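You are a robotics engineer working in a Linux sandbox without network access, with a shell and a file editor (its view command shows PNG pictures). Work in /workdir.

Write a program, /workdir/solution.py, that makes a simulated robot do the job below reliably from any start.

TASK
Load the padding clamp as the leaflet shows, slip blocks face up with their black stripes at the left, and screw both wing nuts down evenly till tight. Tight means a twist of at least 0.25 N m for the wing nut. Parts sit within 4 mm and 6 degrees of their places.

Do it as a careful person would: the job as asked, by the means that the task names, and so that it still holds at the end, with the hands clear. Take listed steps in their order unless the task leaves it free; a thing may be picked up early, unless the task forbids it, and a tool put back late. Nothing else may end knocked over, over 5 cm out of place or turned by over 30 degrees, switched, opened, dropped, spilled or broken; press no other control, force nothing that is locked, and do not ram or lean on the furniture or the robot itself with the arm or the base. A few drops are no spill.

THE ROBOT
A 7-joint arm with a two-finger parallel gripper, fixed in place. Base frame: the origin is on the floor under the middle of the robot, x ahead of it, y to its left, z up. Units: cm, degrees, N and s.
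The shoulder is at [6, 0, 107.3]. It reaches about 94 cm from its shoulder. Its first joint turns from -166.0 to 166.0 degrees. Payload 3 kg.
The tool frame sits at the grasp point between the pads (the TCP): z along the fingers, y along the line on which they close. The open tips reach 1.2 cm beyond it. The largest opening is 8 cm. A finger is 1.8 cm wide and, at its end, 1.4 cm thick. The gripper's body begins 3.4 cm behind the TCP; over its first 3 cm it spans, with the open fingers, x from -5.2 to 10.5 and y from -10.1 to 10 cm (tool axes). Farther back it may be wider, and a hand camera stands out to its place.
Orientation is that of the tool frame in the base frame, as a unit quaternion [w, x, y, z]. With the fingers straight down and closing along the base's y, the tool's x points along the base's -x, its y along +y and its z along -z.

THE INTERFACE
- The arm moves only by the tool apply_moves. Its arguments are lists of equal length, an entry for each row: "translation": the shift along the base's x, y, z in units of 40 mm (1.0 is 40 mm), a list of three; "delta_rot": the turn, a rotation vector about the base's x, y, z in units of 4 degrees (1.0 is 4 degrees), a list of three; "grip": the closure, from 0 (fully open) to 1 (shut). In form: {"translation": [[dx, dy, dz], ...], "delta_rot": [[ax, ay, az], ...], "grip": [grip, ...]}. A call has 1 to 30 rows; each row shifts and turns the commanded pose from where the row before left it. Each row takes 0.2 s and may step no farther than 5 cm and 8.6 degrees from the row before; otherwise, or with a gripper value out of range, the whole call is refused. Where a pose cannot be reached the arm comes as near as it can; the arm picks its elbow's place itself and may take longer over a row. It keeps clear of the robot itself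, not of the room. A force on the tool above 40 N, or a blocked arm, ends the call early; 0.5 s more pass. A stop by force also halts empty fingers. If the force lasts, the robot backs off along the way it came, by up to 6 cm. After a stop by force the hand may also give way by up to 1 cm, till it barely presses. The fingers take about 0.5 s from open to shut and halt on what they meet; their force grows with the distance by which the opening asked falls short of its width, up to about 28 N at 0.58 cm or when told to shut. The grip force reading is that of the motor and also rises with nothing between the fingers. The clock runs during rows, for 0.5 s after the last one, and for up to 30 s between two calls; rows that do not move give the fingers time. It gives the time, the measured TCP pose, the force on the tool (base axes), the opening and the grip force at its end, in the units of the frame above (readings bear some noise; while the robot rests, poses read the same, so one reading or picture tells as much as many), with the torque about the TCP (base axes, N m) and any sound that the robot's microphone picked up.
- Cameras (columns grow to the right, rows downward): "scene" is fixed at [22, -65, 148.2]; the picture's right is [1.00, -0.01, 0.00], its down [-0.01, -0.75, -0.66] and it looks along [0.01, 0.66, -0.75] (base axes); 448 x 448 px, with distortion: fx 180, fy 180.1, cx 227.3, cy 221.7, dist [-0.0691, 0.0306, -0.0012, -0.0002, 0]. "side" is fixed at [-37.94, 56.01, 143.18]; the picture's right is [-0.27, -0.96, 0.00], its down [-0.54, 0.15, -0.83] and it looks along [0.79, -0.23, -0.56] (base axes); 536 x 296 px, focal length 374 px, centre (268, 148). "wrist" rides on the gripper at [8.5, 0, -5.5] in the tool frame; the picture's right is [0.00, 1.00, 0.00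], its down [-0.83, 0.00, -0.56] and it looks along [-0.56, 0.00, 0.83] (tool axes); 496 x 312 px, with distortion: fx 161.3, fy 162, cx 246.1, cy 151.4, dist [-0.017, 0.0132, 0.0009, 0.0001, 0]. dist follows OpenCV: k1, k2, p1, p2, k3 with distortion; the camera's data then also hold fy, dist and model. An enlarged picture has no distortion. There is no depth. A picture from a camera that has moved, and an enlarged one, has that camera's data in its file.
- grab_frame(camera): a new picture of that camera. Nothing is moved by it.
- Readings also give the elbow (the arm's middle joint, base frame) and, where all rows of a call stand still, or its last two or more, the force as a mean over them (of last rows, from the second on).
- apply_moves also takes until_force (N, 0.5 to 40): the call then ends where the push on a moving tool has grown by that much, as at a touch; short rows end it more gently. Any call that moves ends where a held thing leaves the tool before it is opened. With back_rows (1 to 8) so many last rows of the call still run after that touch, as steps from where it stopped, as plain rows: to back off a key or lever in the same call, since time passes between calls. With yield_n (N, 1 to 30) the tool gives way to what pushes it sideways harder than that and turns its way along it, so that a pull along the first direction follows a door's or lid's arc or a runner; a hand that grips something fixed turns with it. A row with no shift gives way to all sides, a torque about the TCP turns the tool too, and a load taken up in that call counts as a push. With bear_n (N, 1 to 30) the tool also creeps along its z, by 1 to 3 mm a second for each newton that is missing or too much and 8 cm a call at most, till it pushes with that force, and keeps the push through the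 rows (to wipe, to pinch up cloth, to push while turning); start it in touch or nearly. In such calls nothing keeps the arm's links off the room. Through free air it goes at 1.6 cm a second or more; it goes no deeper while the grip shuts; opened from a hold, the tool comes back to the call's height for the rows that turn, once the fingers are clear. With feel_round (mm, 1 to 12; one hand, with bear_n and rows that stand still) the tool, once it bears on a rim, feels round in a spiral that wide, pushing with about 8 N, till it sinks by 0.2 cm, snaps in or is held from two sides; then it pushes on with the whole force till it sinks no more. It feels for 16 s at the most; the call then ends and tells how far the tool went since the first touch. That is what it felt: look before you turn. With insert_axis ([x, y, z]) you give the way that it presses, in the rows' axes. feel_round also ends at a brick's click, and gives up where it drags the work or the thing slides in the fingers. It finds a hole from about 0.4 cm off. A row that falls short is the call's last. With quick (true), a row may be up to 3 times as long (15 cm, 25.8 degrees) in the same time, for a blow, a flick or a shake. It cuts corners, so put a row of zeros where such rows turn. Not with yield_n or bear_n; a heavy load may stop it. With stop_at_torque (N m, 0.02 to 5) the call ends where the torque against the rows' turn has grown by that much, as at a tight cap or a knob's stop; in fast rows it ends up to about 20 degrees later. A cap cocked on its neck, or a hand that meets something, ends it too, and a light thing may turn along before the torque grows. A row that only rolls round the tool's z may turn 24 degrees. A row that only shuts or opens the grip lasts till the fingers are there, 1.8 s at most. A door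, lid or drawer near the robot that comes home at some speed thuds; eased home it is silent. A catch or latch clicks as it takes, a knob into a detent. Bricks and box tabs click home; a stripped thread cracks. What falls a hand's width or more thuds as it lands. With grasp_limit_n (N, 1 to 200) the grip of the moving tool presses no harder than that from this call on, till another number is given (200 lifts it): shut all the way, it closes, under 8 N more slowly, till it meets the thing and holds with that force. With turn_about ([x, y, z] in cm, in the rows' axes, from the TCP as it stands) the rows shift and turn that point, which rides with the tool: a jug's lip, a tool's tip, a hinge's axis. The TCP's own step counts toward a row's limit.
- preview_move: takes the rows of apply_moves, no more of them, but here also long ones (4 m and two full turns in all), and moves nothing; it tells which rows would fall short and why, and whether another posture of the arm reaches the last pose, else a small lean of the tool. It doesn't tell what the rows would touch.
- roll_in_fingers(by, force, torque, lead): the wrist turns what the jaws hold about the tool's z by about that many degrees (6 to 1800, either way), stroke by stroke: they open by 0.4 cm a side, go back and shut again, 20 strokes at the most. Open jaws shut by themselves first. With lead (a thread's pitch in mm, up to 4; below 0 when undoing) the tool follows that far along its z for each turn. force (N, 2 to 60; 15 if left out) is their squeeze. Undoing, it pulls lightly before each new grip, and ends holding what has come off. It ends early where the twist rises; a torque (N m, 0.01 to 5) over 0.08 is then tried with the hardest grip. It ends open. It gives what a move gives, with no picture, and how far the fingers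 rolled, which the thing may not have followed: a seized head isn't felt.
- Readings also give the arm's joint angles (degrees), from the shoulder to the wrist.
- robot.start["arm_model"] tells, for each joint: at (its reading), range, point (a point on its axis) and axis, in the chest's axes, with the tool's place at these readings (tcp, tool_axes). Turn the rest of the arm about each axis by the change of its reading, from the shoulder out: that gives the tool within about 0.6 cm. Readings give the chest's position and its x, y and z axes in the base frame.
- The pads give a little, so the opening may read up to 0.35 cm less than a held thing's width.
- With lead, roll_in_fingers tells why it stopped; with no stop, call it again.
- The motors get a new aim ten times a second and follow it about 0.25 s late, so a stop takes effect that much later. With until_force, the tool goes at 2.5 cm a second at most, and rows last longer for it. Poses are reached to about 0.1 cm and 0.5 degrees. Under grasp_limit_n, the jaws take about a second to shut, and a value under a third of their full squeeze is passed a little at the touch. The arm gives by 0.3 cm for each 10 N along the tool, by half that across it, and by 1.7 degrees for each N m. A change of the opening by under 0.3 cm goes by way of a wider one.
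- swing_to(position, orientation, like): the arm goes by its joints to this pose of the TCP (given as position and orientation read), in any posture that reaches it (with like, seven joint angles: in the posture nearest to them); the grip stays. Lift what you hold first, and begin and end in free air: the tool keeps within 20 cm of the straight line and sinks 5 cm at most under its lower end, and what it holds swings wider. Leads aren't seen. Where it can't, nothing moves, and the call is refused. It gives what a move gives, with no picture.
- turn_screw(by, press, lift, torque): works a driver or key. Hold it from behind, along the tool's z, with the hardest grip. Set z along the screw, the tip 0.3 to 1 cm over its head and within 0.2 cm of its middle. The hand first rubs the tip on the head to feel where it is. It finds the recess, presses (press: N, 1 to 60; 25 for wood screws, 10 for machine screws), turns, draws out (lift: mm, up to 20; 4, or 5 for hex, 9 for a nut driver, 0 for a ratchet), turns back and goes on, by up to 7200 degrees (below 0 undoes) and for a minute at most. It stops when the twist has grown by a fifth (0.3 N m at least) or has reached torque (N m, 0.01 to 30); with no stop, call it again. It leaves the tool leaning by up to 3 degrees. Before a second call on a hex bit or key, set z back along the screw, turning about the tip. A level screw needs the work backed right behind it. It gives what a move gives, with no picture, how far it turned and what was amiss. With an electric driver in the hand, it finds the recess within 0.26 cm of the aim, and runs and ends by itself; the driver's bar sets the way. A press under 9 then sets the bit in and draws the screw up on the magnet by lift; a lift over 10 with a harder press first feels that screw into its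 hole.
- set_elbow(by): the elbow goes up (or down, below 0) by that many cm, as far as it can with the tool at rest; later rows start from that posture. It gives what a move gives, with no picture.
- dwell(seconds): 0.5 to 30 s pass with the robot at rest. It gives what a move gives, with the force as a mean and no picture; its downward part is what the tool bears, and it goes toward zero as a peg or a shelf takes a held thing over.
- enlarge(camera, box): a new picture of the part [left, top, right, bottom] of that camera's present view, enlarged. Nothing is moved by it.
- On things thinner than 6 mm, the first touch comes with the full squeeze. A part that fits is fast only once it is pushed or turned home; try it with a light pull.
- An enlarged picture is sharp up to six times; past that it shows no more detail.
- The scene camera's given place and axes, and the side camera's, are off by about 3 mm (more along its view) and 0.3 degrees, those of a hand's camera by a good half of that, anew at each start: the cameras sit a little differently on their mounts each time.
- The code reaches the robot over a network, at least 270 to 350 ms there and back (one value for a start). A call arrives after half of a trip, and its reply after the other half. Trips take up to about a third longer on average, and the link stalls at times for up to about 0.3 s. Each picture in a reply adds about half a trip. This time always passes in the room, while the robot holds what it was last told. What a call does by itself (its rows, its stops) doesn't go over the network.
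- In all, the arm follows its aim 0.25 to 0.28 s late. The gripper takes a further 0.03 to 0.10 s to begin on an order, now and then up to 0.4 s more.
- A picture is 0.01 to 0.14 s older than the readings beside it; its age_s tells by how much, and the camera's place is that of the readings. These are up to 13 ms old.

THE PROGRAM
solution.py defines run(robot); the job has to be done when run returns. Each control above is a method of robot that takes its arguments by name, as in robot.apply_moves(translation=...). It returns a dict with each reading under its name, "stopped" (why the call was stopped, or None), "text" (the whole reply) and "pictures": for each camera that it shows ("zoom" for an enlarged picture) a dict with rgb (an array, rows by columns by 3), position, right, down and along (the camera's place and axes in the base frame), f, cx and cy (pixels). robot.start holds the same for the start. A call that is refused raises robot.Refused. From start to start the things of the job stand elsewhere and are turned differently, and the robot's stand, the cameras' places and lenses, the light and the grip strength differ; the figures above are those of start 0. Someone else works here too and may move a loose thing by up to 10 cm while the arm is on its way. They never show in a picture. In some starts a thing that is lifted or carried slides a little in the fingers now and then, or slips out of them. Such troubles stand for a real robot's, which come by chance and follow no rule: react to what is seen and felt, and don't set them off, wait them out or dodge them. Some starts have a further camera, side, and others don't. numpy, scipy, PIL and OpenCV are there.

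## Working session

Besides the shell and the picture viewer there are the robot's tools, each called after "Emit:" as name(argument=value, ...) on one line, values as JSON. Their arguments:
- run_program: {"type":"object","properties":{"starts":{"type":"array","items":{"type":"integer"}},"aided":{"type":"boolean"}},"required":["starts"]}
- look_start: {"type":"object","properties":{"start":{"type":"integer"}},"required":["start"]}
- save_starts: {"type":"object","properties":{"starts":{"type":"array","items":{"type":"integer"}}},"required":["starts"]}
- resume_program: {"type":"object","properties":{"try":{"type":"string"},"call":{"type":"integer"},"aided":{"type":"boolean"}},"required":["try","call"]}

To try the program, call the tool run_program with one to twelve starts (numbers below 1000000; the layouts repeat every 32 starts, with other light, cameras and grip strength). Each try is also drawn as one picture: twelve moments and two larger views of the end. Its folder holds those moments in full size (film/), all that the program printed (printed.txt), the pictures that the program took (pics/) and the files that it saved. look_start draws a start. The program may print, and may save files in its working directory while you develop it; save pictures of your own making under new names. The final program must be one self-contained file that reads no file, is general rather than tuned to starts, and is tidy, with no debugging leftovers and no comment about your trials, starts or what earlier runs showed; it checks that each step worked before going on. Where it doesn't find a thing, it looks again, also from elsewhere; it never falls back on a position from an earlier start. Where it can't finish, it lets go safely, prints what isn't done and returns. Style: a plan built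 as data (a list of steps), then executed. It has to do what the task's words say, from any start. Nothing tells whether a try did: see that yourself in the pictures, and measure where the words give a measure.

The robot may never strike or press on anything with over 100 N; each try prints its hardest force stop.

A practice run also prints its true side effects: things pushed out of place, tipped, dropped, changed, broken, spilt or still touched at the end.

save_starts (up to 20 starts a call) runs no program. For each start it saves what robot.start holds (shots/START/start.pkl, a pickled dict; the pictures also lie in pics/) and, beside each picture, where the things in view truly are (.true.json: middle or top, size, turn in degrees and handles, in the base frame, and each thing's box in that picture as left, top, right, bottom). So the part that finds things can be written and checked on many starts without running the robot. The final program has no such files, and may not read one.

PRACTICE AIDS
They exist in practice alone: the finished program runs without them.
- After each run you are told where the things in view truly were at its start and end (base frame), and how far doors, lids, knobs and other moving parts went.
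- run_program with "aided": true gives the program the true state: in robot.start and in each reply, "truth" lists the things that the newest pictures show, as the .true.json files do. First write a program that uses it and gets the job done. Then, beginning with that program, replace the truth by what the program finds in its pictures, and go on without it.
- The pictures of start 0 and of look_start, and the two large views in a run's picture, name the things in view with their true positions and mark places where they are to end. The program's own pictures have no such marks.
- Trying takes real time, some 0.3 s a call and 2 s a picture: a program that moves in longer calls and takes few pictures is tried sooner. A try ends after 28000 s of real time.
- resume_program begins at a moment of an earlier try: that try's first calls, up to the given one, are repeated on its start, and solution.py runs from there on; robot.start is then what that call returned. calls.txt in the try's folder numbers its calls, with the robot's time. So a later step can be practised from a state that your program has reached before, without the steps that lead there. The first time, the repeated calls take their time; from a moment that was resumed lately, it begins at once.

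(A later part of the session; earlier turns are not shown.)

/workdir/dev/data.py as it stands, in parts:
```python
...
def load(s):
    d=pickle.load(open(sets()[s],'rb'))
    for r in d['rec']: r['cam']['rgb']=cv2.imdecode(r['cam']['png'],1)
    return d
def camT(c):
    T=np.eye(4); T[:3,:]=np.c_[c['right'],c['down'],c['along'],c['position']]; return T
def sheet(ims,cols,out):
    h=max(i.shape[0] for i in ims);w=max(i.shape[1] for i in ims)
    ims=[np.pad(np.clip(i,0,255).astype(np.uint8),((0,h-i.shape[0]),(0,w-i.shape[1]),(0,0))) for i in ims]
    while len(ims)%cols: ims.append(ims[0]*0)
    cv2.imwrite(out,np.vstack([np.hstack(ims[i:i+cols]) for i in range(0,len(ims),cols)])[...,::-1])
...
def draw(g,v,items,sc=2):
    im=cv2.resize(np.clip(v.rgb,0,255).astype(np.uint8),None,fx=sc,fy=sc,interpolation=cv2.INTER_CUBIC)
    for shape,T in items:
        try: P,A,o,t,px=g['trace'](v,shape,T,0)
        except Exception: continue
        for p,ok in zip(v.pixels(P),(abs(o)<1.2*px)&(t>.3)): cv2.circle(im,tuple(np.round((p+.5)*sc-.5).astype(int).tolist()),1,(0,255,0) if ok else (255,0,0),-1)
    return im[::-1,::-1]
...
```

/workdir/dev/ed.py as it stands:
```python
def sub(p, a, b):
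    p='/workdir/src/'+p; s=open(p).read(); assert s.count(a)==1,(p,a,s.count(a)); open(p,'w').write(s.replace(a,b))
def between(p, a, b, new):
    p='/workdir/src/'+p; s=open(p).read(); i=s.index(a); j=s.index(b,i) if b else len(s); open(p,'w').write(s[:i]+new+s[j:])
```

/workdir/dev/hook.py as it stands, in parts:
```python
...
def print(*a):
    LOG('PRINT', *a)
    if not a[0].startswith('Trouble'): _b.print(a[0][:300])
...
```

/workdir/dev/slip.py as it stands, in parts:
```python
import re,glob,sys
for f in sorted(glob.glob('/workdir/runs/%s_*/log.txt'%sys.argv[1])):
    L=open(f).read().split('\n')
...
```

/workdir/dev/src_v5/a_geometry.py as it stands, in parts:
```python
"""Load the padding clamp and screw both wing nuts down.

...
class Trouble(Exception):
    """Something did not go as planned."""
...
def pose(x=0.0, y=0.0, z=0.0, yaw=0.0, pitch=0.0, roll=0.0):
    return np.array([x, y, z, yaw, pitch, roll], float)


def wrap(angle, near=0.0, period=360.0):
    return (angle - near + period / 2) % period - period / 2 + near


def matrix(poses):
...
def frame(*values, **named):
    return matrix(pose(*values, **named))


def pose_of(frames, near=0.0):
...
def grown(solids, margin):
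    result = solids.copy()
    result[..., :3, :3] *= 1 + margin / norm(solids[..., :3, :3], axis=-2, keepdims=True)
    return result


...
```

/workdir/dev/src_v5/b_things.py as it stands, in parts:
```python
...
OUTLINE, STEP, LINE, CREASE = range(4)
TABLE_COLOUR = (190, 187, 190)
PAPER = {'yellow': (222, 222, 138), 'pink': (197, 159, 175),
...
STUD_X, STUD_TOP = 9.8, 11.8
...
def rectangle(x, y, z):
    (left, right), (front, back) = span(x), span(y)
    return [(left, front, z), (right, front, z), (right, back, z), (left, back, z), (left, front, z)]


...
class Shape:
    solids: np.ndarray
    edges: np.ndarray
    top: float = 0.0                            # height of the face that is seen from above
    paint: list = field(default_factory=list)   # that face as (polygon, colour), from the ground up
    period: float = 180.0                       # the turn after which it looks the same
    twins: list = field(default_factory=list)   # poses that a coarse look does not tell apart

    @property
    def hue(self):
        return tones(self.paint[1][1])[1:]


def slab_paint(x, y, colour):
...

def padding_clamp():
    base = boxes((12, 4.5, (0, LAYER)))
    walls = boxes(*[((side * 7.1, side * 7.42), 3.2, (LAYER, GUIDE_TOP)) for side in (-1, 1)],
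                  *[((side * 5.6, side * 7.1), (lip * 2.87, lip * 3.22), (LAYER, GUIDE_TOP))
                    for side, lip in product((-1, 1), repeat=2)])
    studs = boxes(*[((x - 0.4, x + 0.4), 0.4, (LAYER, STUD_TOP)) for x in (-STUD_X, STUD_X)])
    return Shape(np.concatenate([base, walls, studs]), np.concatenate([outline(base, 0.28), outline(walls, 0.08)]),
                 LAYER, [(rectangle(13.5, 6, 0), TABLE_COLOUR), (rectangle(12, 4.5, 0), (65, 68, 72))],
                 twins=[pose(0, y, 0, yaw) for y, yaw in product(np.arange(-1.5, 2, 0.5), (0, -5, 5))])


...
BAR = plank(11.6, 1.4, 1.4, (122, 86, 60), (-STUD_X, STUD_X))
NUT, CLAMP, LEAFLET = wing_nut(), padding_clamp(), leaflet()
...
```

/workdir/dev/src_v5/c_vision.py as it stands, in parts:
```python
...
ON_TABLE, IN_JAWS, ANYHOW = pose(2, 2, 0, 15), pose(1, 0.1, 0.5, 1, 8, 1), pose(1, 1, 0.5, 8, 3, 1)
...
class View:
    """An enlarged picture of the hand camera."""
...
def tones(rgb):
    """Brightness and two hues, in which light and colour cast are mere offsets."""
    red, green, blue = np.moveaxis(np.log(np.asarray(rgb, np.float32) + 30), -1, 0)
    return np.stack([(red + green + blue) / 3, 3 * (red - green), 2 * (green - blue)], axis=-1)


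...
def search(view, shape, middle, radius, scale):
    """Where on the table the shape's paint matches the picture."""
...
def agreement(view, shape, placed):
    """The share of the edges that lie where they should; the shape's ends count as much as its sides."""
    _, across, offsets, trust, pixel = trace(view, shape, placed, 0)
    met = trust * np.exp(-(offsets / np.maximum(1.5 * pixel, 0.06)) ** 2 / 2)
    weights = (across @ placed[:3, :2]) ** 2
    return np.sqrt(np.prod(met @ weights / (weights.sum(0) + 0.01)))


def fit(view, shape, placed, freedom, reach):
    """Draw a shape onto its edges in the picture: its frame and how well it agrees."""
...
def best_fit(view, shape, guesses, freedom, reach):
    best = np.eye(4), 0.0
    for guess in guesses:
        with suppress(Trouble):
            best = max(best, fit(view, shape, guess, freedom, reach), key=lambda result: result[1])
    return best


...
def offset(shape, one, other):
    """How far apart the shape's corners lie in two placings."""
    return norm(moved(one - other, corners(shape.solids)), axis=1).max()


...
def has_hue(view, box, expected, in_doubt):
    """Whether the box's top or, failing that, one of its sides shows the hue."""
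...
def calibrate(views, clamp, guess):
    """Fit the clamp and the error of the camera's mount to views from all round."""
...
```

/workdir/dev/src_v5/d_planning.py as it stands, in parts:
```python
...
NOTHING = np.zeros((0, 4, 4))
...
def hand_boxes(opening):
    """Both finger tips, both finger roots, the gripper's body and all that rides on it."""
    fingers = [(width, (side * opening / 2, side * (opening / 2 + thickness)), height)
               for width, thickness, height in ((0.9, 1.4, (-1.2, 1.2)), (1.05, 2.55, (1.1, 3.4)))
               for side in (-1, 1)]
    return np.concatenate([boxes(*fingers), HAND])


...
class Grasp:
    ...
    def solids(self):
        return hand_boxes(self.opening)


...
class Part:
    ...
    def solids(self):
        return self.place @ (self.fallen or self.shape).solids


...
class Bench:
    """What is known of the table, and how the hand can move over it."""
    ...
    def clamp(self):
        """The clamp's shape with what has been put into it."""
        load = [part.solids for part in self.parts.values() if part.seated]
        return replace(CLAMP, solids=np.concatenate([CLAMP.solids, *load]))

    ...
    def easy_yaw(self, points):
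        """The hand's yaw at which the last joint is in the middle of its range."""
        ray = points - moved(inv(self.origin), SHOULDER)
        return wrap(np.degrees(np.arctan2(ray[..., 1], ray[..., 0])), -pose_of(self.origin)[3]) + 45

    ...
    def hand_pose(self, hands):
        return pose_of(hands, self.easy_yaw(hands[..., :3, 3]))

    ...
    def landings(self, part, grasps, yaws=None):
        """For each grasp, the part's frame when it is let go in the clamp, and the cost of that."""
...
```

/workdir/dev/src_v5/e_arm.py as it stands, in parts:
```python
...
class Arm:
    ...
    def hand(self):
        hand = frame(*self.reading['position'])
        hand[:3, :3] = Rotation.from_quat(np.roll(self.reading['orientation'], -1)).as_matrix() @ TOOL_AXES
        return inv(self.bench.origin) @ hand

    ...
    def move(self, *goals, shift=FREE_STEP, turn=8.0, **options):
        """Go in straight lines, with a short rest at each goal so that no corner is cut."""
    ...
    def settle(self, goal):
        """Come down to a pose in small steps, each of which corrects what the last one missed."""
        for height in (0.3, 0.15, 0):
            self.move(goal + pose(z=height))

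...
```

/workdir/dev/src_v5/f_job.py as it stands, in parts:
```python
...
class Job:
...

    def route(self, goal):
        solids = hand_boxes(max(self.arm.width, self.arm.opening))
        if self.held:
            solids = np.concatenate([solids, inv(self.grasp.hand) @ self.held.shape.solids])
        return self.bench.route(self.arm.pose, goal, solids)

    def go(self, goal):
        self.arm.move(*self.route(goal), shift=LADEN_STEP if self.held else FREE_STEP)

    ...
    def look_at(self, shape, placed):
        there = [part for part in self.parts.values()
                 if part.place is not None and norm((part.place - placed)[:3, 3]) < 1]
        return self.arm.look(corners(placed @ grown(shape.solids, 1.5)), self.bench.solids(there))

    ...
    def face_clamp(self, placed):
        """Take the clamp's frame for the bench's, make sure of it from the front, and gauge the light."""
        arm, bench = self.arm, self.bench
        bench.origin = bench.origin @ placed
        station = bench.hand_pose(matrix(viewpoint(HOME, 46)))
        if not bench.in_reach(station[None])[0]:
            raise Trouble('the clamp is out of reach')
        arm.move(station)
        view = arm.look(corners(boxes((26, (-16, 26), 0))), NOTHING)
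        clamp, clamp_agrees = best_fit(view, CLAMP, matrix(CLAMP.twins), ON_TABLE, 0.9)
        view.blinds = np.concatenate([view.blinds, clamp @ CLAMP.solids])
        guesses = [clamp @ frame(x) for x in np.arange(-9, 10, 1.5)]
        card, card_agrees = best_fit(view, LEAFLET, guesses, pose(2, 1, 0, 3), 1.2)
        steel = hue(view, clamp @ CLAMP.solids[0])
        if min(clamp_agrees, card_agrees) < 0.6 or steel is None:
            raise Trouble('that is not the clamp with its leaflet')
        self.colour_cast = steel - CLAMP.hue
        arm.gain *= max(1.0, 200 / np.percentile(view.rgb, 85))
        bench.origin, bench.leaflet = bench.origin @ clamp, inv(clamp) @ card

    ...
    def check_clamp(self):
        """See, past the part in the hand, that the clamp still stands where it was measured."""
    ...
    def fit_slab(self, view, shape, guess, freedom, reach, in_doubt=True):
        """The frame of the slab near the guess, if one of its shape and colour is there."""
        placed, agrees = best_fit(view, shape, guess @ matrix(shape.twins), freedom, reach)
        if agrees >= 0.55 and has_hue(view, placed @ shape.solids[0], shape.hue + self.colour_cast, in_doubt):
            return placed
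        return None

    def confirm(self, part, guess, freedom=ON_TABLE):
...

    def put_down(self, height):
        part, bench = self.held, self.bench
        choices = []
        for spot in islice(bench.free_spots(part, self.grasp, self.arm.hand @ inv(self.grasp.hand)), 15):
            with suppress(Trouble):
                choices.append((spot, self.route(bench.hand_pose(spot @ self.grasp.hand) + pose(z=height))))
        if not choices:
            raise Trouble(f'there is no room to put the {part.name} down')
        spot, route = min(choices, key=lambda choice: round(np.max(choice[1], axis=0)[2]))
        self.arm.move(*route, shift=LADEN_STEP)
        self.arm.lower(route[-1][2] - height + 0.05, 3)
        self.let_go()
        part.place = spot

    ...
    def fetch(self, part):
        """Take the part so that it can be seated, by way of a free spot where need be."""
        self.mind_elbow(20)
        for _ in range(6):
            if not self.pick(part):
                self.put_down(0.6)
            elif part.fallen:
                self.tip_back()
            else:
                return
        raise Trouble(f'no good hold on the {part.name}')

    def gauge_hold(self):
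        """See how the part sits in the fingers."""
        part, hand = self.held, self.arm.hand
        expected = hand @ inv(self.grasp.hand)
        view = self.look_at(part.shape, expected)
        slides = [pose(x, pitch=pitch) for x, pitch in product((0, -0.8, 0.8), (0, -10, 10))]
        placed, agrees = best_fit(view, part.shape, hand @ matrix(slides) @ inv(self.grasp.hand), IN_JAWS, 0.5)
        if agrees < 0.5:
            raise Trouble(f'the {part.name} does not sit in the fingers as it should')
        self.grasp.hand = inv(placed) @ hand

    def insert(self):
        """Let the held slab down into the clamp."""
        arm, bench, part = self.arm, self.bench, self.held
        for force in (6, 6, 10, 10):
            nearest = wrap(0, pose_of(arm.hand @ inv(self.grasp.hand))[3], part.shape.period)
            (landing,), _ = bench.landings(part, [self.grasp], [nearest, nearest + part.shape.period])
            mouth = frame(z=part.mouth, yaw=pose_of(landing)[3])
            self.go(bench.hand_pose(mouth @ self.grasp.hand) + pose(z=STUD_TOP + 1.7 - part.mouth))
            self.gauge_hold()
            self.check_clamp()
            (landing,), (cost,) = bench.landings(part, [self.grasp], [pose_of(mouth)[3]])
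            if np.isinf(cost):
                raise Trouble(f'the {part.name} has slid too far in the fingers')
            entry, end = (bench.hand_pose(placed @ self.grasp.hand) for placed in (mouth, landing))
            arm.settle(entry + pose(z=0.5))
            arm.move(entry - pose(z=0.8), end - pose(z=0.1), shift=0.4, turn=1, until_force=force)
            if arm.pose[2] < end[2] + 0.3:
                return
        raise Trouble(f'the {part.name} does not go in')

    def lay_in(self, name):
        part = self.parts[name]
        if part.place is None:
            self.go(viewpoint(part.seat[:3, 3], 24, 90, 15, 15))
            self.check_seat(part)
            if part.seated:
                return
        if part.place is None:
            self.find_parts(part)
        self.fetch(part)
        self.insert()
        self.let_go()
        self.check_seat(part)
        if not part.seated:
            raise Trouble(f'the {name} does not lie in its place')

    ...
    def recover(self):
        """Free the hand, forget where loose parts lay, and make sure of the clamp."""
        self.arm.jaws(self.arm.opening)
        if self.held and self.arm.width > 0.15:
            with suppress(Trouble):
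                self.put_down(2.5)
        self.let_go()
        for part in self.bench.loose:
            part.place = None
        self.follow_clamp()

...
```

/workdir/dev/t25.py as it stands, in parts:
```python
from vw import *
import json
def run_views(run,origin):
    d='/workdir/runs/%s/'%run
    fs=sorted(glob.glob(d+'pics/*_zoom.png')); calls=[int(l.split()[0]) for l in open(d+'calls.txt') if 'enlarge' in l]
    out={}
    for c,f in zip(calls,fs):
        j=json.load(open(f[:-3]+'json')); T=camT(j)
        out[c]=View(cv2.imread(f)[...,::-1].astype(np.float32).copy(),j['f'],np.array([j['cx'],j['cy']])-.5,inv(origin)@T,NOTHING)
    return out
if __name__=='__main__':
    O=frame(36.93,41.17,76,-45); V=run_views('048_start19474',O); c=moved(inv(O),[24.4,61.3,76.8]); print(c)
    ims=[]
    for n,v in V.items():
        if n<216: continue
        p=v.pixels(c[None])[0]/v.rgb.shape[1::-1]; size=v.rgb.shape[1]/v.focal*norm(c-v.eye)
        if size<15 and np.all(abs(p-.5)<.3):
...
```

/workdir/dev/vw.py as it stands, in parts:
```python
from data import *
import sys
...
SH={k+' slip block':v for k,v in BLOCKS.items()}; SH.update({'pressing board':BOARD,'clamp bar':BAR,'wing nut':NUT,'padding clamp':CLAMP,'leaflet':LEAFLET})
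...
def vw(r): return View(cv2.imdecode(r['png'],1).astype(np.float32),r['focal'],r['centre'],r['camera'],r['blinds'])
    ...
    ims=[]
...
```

```bash
cd /workdir/dev; cat > t49.py <<'EOF'
from t25 import *
O=frame(65.2,8,76,-90); V=run_views('071_start86673',O)
for n,v in V.items():
    v.hand=v.camera@inv(NOM); v.blinds=v.hand@grown(hand_boxes(8 if n<165 else 2.72)[:5],.15)
    if n>23: v.rgb=v.rgb*np.float32(200/177)
for n in (2,4,8,10,21):
    v=V[n]; ground=(v.hand@frame(12,0,-42))[:3,3]; S=search(v,CLAMP,ground,50,1.5)
    pl,q=best_fit(v,CLAMP,[s@t for s in S for t in matrix(CLAMP.twins)],ON_TABLE,1.5)
    print(n,[tuple(pose_of(s)[[0,1,3]].round().astype(int).tolist()) for s in S if norm(s[:2,3])<8],pose_of(pl)[[0,1,3]],round(q,2),'true',round(fit(v,CLAMP,frame(),ON_TABLE,.6)[1],2))
for n in (23,25,27,29,31,33):
    pl,q=best_fit(V[n],CLAMP,matrix(CLAMP.twins),ON_TABLE,.6); print(n,pose_of(pl)[[0,1,3]],round(q,2))
vs=[V[n] for n in (25,27,29,31,33)]
pl,mount,q=calibrate(vs,CLAMP,frame()); print(pose_of(pl),pose_of(mount),[round(agreement(v,CLAMP,pl),2) for v in vs])
ims=[draw(g,v,[(CLAMP,pl)],1.2) for v in vs]
v=V[172]; v.camera=v.camera@mount; b=Bench()
hold=inv(frame(z=13.5))@v.hand
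for x,p in product((0,-.8,.8),(0,-10,10)):
    pl,q=fit(v,BAR,v.hand@frame(x,pitch=p)@inv(hold),IN_JAWS,.5); print(x,p,pose_of(pl),round(q,2))
ims.append(draw(g,v,[(BAR,pl)],1.2))
sheet(ims,3,'/workdir/pics/v.png')
EOF
python t49.py
```

```text
2 [] [-38.49 -22.35   0.09] 0.26 true 0.86
4 [] [ -9.85 -22.19   0.31] 0.16 true 0.8
8 [] [-41.9  -22.52   0.12] 0.33 true 0.86
10 [] [-23.64 -20.37  16.37] 0.21 true 0.86
21 [] [-38.38 -22.42   0.15] 0.26 true 0.82
23 [-0.22 -0.22 -0.19] 0.84
25 [-0.2  -0.2   0.13] 0.67
27 [-0.3  -0.03 -0.14] 0.83
29 [-0.17 -0.2  -0.07] 0.83
31 [ 0.06 -0.05 -0.14] 0.86
33 [-0.03  0.13 -0.02] 0.81
[-0.14 -0.04  0.   -0.04 -0.    0.  ] [-0.02  0.12  0.1  -0.01 -0.02 -0.06] [np.float64(0.66), np.float64(0.82), np.float64(0.83), np.float64(0.86), np.float64(0.82)]
0 0 [ 0.03  0.01 13.6   0.34  6.64  0.02] 0.65
0 -10 [ 0.1  -0.05 13.95 -0.1   4.1   0.34] 0.67
0 10 [ 0.02  0.01 13.57  0.34  6.87  0.01] 0.65
-0.8 0 [-1.23  0.   13.72  0.35  6.65 -0.02] 0.55
-0.8 -10 [-0.03  0.01 13.58  0.25 -0.2   0.07] 0.9
-0.8 10 [-1.23  0.01 13.71  0.35  6.77  0.02] 0.56
0.8 0 [ 0.73  0.02 13.52  0.34  6.6  -0.04] 0.35
0.8 -10 [ 1.22  0.01 13.52  0.36  6.15  0.  ] 0.31
0.8 10 [ 0.72  0.02 13.48  0.34  6.86 -0.01] 0.35
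```

View /workdir/pics/v.png

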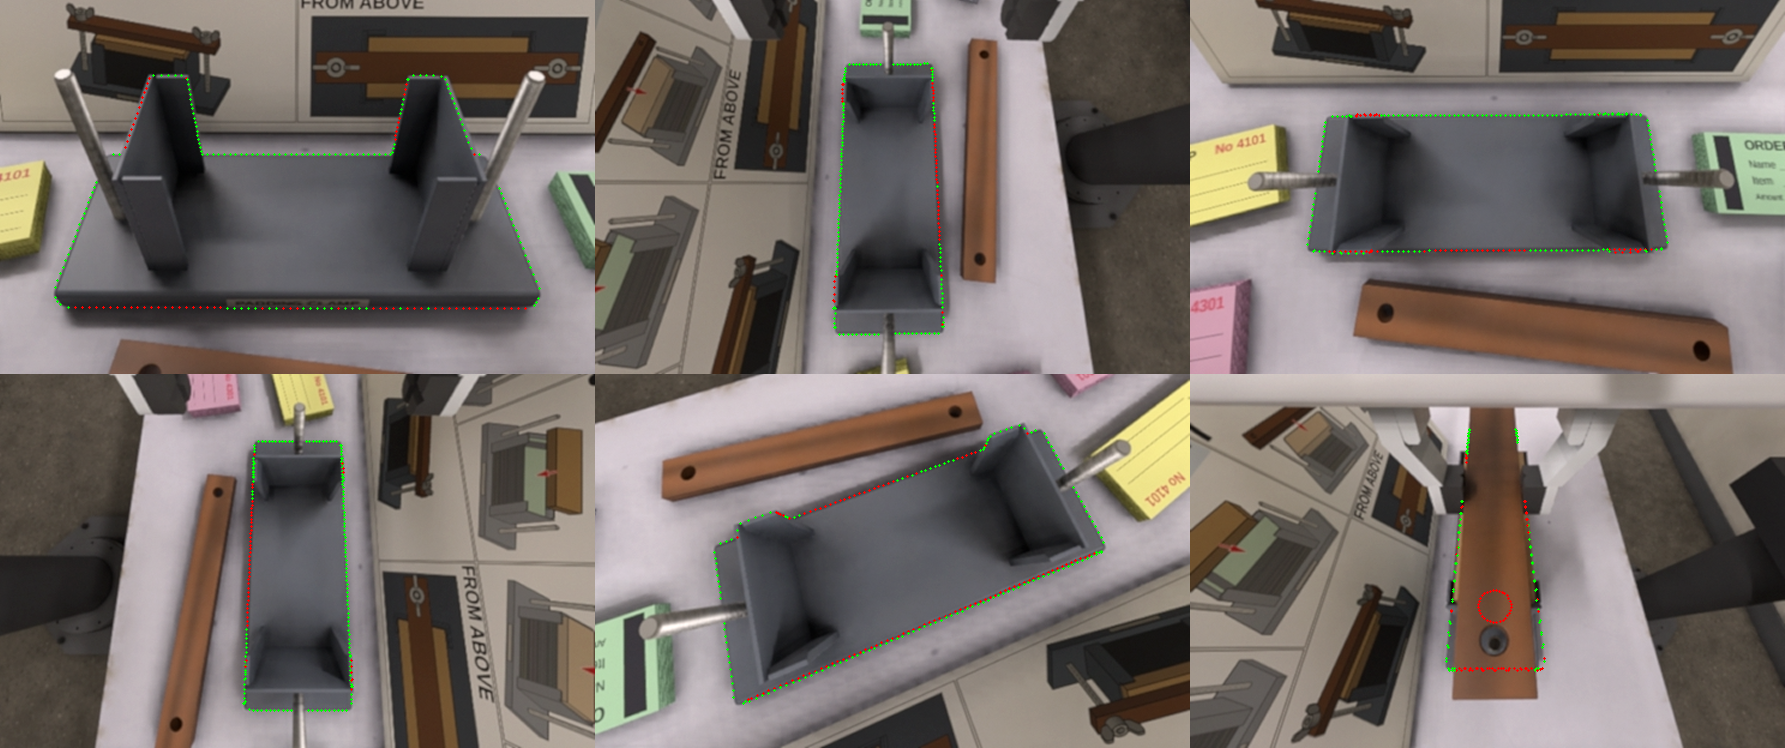

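```bash
cd /workdir/dev; cat > t50.py <<'EOF'
from t25 import *
from multiprocessing import Pool
import json
cv2.setNumThreads(1)
def origin_of(s):
    for f in glob.glob('/workdir/shots/%d/pics/*.true.json'%(s%32)):
        j=json.load(open(f)); j=j if isinstance(j,list) else [v for v in j.values() if isinstance(v,list)][0]
        for t in j:
            if t['name']=='padding clamp': return frame(*t['centre'][:2],76,t['yaw'])
    for k in range(200,380):
        if k%32==s%32:
            for f in glob.glob('/workdir/shots/%d/pics/*.true.json'%k):
                j=json.load(open(f)); j=j if isinstance(j,list) else [v for v in j.values() if isinstance(v,list)][0]
                for t in j:
                    if t['name']=='padding clamp': return frame(*t['centre'][:2],76,t['yaw'])
def first_view(d):
    s=int(d.split('start')[1]); O=origin_of(s)
    if O is None: return None
    f=sorted(glob.glob(d+'/pics/*_zoom.png'))[0]; j=json.load(open(f[:-3]+'json'))
    v=View(cv2.imread(f)[...,::-1].astype(np.float32).copy(),j['f'],np.array([j['cx'],j['cy']])-.5,inv(O)@camT(j),NOTHING)
    v.hand=v.camera@inv(NOM); v.blinds=v.hand@grown(hand_boxes(8)[:5],.15); return v
COLS=[(65,68,72),(62,68,76),(58,68,82)]
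def one(d):
    v=first_view(d)
    if v is None: return None
    out=[]
    for c in COLS:
        sh=replace(CLAMP,paint=[CLAMP.paint[0],(CLAMP.paint[1][0],c)])
        S=search(v,sh,(v.hand@frame(12,0,-42))[:3,3],50,1.5); out.append(next((i for i,s in enumerate(S) if norm(s[:2,3])<3.5),9))
    return int(d.split('start')[1]),out
if __name__=='__main__':
    ds=sum([sorted(glob.glob('/workdir/runs/%s_*'%r)) for r in ('047','048','057','068','069','071')],[])
    res=[r for r in Pool(2).map(one,ds) if r]; print(len(ds),len(res))
    for k,c in enumerate(COLS): print(c,np.bincount([r[1][k] for r in res],minlength=10))
    print([(s,s%32,o) for s,o in res if max(o)>3])
EOF
time python t50.py
```

```text
68 68
(65, 68, 72) [ 0  2  5  7  6  5  9  5  0 29]
(62, 68, 76) [ 3  5 20  9  2  8  3  5  0 13]
(58, 68, 82) [25 19  9  9  3  0  0  1  0  2]
[(11274, 10, [9, 9, 4]), (12299, 11, [7, 3, 1]), (2049, 1, [6, 3, 1]), (3074, 2, [4, 3, 1]), (4099, 3, [6, 5, 1]), (6149, 5, [9, 4, 0]), (8199, 7, [7, 6, 2]), (9224, 8, [9, 5, 1]), (13324, 12, [9, 7, 3]), (14349, 13, [9, 5, 2]), (17424, 16, [9, 9, 3]), (18449, 17, [9, 9, 3]), (20499, 19, [9, 7, 2]), (21524, 20, [4, 1, 0]), (22549, 21, [4, 2, 0]), (60023, 23, [9, 9, 7]), (61048, 24, [9, 3, 0]), (62073, 25, [9, 9, 9]), (63098, 26, [5, 3, 0]), (64123, 27, [9, 9, 4]), (65148, 28, [6, 4, 1]), (66173, 29, [9, 5, 2]), (67198, 30, [5, 2, 1]), (68223, 31, [7, 5, 2]), (69248, 0, [6, 2, 1]), (70273, 1, [7, 2, 1]), (71298, 2, [4, 3, 1]), (204, 12, [9, 7, 3]), (224, 0, [5, 2, 0]), (237, 13, [9, 3, 2]), (245, 21, [4, 2, 0]), (249, 25, [9, 9, 3]), (259, 3, [9, 5, 3]), (325, 5, [9, 2, 0]), (70273, 1, [6, 2, 1]), (72323, 3, [6, 2, 0]), (74373, 5, [9, 6, 1]), (75398, 6, [7, 5, 0]), (76423, 7, [9, 7, 3]), (77448, 8, [6, 2, 1]), (79498, 10, [9, 9, 3]),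 (80523, 11, [6, 2, 1]), (81548, 12, [9, 7, 3]), (82573, 13, [9, 6, 2]), (84623, 15, [4, 2, 0]), (85648, 16, [9, 9, 2]), (86673, 17, [9, 9, 1]), (88723, 19, [9, 9, 2]), (89748, 20, [6, 3, 1]), (91798, 22, [9, 5, 1]), (92823, 23, [9, 9, 4]), (93848, 24, [5, 1, 0]), (94873, 25, [9, 9, 9]), (95898, 26, [5, 3, 0])]
real	0m37.614s
user	1m9.542s
sys	0m0.264s
```

```bash
cd /workdir/dev; cat > t51.py <<'EOF'
from t50 import *
VAR=[((13.5,6),TABLE_COLOUR,(50,68,90)),((13.5,6),(140,137,140),(65,68,72)),((13.5,6),(140,137,140),(58,68,82)),((15,7.5),TABLE_COLOUR,(65,68,72)),((15,7.5),TABLE_COLOUR,(58,68,82)),((17,9),TABLE_COLOUR,(65,68,72)),((17,9),TABLE_COLOUR,(58,68,82)),((16,7),TABLE_COLOUR,(54,68,86))]
def one(d):
    v=first_view(d); out=[]
    for b,t,c in VAR:
        sh=replace(CLAMP,paint=[(rectangle(*b,0),t),(CLAMP.paint[1][0],c)])
        S=search(v,sh,(v.hand@frame(12,0,-42))[:3,3],50,1.5); i=next((i for i,s in enumerate(S) if norm(s[:2,3])<3.5),9)
        q=0
        if i<9:
            pl,q=best_fit(v,CLAMP,S[i]@matrix(CLAMP.twins),ON_TABLE,1.5); q*=norm(pl[:2,3])<1
        out.append((i,q))
    return int(d.split('start')[1]),out
if __name__=='__main__':
    ds=sum([sorted(glob.glob('/workdir/runs/%s_*'%r)) for r in ('047','048','057','068','069','071')],[])
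    res=Pool(2).map(one,ds)
    for k,c in enumerate(VAR): print(c,np.bincount([r[1][k][0] for r in res],minlength=10),np.sort([r[1][k][1] for r in res])[:6])
EOF
time python t51.py
```

```text
((13.5, 6), (190, 187, 190), (50, 68, 90)) [50 16  2  0  0  0  0  0  0  0] [0.   0.73 0.75 0.77 0.78 0.78]
((13.5, 6), (140, 137, 140), (65, 68, 72)) [ 2  2 15  6  8  4  4  6  0 21] [0. 0. 0. 0. 0. 0.]
((13.5, 6), (140, 137, 140), (58, 68, 82)) [49 15  3  1  0  0  0  0  0  0] [0.   0.73 0.75 0.77 0.78 0.78]
((15, 7.5), (190, 187, 190), (65, 68, 72)) [17 31  5  8  3  1  2  0  0  1] [0.   0.   0.73 0.74 0.75 0.75]
((15, 7.5), (190, 187, 190), (58, 68, 82)) [38 27  3  0  0  0  0  0  0  0] [0.   0.73 0.75 0.77 0.78 0.78]
((17, 9), (190, 187, 190), (65, 68, 72)) [ 5 30 12  6  7  3  2  0  0  3] [0.   0.   0.   0.   0.   0.75]
((17, 9), (190, 187, 190), (58, 68, 82)) [20 47  1  0  0  0  0  0  0  0] [0.   0.   0.75 0.76 0.77 0.77]
((16, 7), (190, 187, 190), (54, 68, 86)) [57 11  0  0  0  0  0  0  0  0] [0.   0.73 0.75 0.77 0.78 0.78]
real	5m35.184s
user	10m28.762s
sys	0m0.246s
```

```bash
cd /workdir/dev; cat > e.py <<'EOF'
from ed import *
sub('b_things.py',"[(rectangle(13.5, 6, 0), TABLE_COLOUR), (rectangle(12, 4.5, 0), (65, 68, 72))]","[(rectangle(15.5, 7, 0), TABLE_COLOUR), (rectangle(12, 4.5, 0), (53, 68, 87))]")
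sub('b_things.py',"def padding_clamp():\n",'def padding_clamp():\n    """The clamp, painted bluer than it is to set it apart from the floor."""\n')
sub('b_things.py',"TABLE_COLOUR = (190, 187, 190)","TABLE_COLOUR, STEEL_COLOUR = (190, 187, 190), (65, 68, 72)")
sub('b_things.py','''
    @property
    def hue(self):
        return tones(self.paint[1][1])[1:]
''','')
sub('f_job.py',"steel - CLAMP.hue","steel - tones(STEEL_COLOUR)[1:]")
sub('f_job.py','''        if agrees >= 0.55 and has_hue(view, placed @ shape.solids[0], shape.hue + self.colour_cast, in_doubt):
            return placed
        return None
''','''        expected = tones(shape.paint[1][1])[1:] + self.colour_cast
        return placed if agrees >= 0.55 and has_hue(view, placed @ shape.solids[0], expected, in_doubt) else None
''')
EOF
python e.py; cat > t52.py <<'EOF'
from t25 import *
from multiprocessing import Pool
cv2.setNumThreads(1)
def strategies(v,sh,hand,hold):
    G=lambda xs,ps:hand@matrix([pose(x,pitch=p) for x,p in product(xs,ps)])@inv(hold)
    return [best_fit(v,sh,G((0,-.8,.8),(0,-10,10)),IN_JAWS,.5),best_fit(v,sh,G((0,-.3,.3),(0,-3,3,-6,6)),IN_JAWS,.15),best_fit(v,sh,G([0],[0]),IN_JAWS,.12)]
def one(d):
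    out=[]
    for n,r in enumerate(pickle.load(open(d,'rb'))):
        for who,name,gs,placed,q in r.get('fits',[]):
            if who[-1]=='gauge_hold':
                S=strategies(vw(r),SH[name],r['hand'],inv(gs[0])@r['hand'])
                out.append((d.split('/')[3],n,name,[s[1] for s in S],[offset(SH[name],s[0],S[0][0]) for s in S[1:]],[pose_of(inv(gs[0])@s[0]) for s in S]))
    return out
if __name__=='__main__':
    ds=sorted(glob.glob('/workdir/runs/04[0-6]*/views.pkl'))+glob.glob('/workdir/runs/056*/views.pkl')+glob.glob('/workdir/runs/068*/views.pkl')
    res=sum(Pool(2).map(one,ds),[]); pickle.dump(res,open('gauge.pkl','wb')); print(len(res))
    for r in res:
        if r[4][0]>.25 or min(r[3][:2])<.72: print(r[0],r[1],r[2][:6],np.array(r[3]),r[5][0][[0,2,3,4]],r[5][1][[0,2,3,4]])
EOF
time python t52.py
```

```text
234
041_start67 41 clamp  [0.51 0.64 0.63] [-0.77  0.19 -0.24  3.36] [-0.04  0.21 -0.2  -0.15]
042_start111 64 clamp  [0.69 0.68 0.68] [-0.08  0.01  0.02  0.17] [-0.08  0.02  0.02  0.1 ]
042_start122 75 pressi [0.74 0.59 0.59] [-1.17 -0.07 -0.07  2.32] [-0.09 -0.11 -0.05  2.35]
042_start122 77 pressi [0.75 0.73 0.73] [ 1.03  0.06 -0.01 -1.04] [ 0.06  0.04 -0.02 -0.95]
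042_start81 54 pressi [0.8  0.74 0.54] [-0.44 -0.85  0.73  4.54] [-0.22 -0.62 -0.12  1.8 ]
042_start82 43 clamp  [0.9  0.89 0.89] [-0.02  0.97  0.74  4.34] [ 0.03  0.17 -0.02  0.14]
042_start86 39 pressi [0.73 0.92 0.92] [ 0.11  0.39 -0.65 -2.41] [ 0.04  0.   -0.01 -0.39]
042_start86 41 pressi [0.76 0.83 0.76] [ 0.16 -0.22 -0.49 -3.3 ] [-0.04 -0.38  0.72  0.06]
042_start86 43 pressi [0.69 0.85 0.68] [0.53 0.   0.23 0.89] [-0.22 -0.14  1.19  3.35]
042_start86 45 pressi [0.72 0.71 0.65] [-0.68 -0.04  0.24  1.5 ] [ 0.22 -0.01 -0.33 -0.01]
042_start88 48 clamp  [0.64 0.64 0.63] [ 0.06  0.13 -0.25 -0.12] [ 0.06  0.14 -0.25 -0.07]
042_start91 62 clamp  [0.69 0.82 0.82] [-0.07  0.6  -0.24 -1.23] [ 0.08 -0.14 -0.06 -2.86]
042_start91 64 clamp  [0.7  0.77 0.61] [ 0.02  0.68 -0.07  6.21] [ 0.1  -0.64 -0.15 -0.53]
056_start50006 44 clamp  [0.9  0.87 0.86] [-0.05  0.57  0.29  2.15] [-0.    0.09 -0.22 -0.37]
068_start350 56 clamp  [0.59 0.6  0.59] [-0.07  0.13  0.26  0.08] [-0.07  0.12  0.26  0.16]
068_start325 42 pressi [0.79 0.8  0.8 ] [ 0.12 -0.7  -0.63 -2.4 ] [ 0.02 -0.26  0.2   1.01]
068_start204 54 pressi [0.71 0.71 0.71] [ 0.07  0.02  0.02 -1.47] [ 0.07  0.02  0.01 -1.45]
068_start259 47 pressi [0.83 0.92 0.83] [ 0.04  0.15  0.57 -1.39] [ 0.01  0.06 -0.04  0.24]
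real	1m25.438s
user	2m43.983s
sys	0m0.347s
```

```bash
cd /workdir/dev; cat > e.py <<'EOF'
from ed import *
between('f_job.py','    def gauge_hold(self):','    def lay_in(','''    def gauge_hold(self):
        """See how the part sits in the fingers: much as it was taken, or slid."""
        part, hand, hold = self.held, self.arm.hand, inv(self.grasp.hand)
        view = self.look_at(part.shape, hand @ hold)
        slides = np.array([pose(x, pitch=pitch) for x, pitch in product((0, -0.8, 0.8), (0, -10, 10))])
        near, far = (best_fit(view, part.shape, hand @ matrix(share * slides) @ hold, IN_JAWS, share / 2)
                     for share in (0.3, 1))
        placed, agrees = far if far[1] > near[1] + 0.04 else near
        if agrees < 0.5:
            raise Trouble(f'the {part.name} does not sit in the fingers as it should')
        self.grasp.hand = inv(placed) @ hand

    def insert(self):
        """Let the held slab down into the clamp. It is gauged askew, lest the clamp's edges pass for its own."""
        arm, bench, part = self.arm, self.bench, self.held
        clear = pose(z=STUD_TOP + 3 - part.mouth)
        for force, skew in ((6, 20), (6, 32), (10, 14), (10, 26)):
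            nearest = wrap(0, pose_of(arm.hand @ inv(self.grasp.hand))[3], part.shape.period)
            (landing,), _ = bench.landings(part, [self.grasp], [nearest, nearest + part.shape.period])
            mouth = frame(z=part.mouth, yaw=pose_of(landing)[3])
            above = bench.hand_pose(mouth @ self.grasp.hand) + clear
            self.go(above + pose(yaw=np.copysign(skew, bench.easy_yaw(above[:3]) - above[3])))
            self.gauge_hold()
            self.check_clamp()
            (landing,), (cost,) = bench.landings(part, [self.grasp], [pose_of(mouth)[3]])
            if np.isinf(cost):
                raise Trouble(f'the {part.name} has slid too far in the fingers')
            entry, end = (bench.hand_pose(placed @ self.grasp.hand) for placed in (mouth, landing))
            arm.move(entry + clear, turn=4)
            arm.settle(entry + pose(z=0.5))
            arm.move(entry - pose(z=0.8), end - pose(z=0.1), shift=0.4, turn=1, until_force=force)
            if arm.pose[2] < end[2] + 0.3:
                return
            arm.move(entry + pose(z=0.5), entry + clear, shift=1)
        raise Trouble(f'the {part.name} does not go in')

''')
sub('f_job.py','def route(self, goal):','def route(self, goal, margin=0.0):')
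sub('f_job.py','inv(self.grasp.hand) @ self.held.shape.solids])\n        return self.bench.route','inv(self.grasp.hand) @ grown(self.held.shape.solids, margin)])\n        return self.bench.route')
sub('f_job.py','''    def put_down(self, height):
        part, bench = self.held, self.bench
''','''    def put_down(self, margin=0.0):
        """Carry the held part to a free spot, with a margin round it if its hold is in doubt."""
        part, bench, height = self.held, self.bench, 0.6 + margin
''')
sub('f_job.py',"+ pose(z=height))))\n","+ pose(z=height), margin)))\n")
sub('f_job.py','self.put_down(0.6)','self.put_down()')
sub('f_job.py','self.put_down(2.5)','self.put_down(margin=2)')
EOF
python e.py; echo "del PLAN[9:]" > x8.py; ./build.sh spy hook x8; awk 'length>120' ../src/*.py; cat > gerr.py <<'EOF'
import glob,re,sys,collections,numpy as np
np.set_printoptions(precision=2,suppress=True,linewidth=200)
D=collections.defaultdict(list)
for d in sorted(sum([glob.glob('/workdir/runs/%s_*'%a) for a in sys.argv[1:]],[])):
    for l in open(d+'/log.txt'):
        m=re.match(r'\s+fit \S+/(gauge_hold|check_clamp) v(\d+) (.*?) q ([\d.]+) \[(.*?)\].*err \[(.*?)\] (\S+) tilt (\d+)',l)
        if m:
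            p=np.array(m[5].split(),float); e=np.r_[float(m[4]),np.array(m[6].split(),float),float(m[7]),np.hypot(*p[4:])-float(m[8])]; D[m[1],m[3].split()[-1]].append(e)
            if e[0]<.68 or abs(e[1:4]).max()>.3: print(d.split('/')[-1],m[1],m[2],m[3],e)
for k,v in D.items(): v=np.array(v); print(k,len(v),'minq',v[:,0].min(),'rms',np.sqrt((v[:,1:]**2).mean(0)),'max',abs(v[:,1:]).max(0))
EOF
```

```text
(no output)
```

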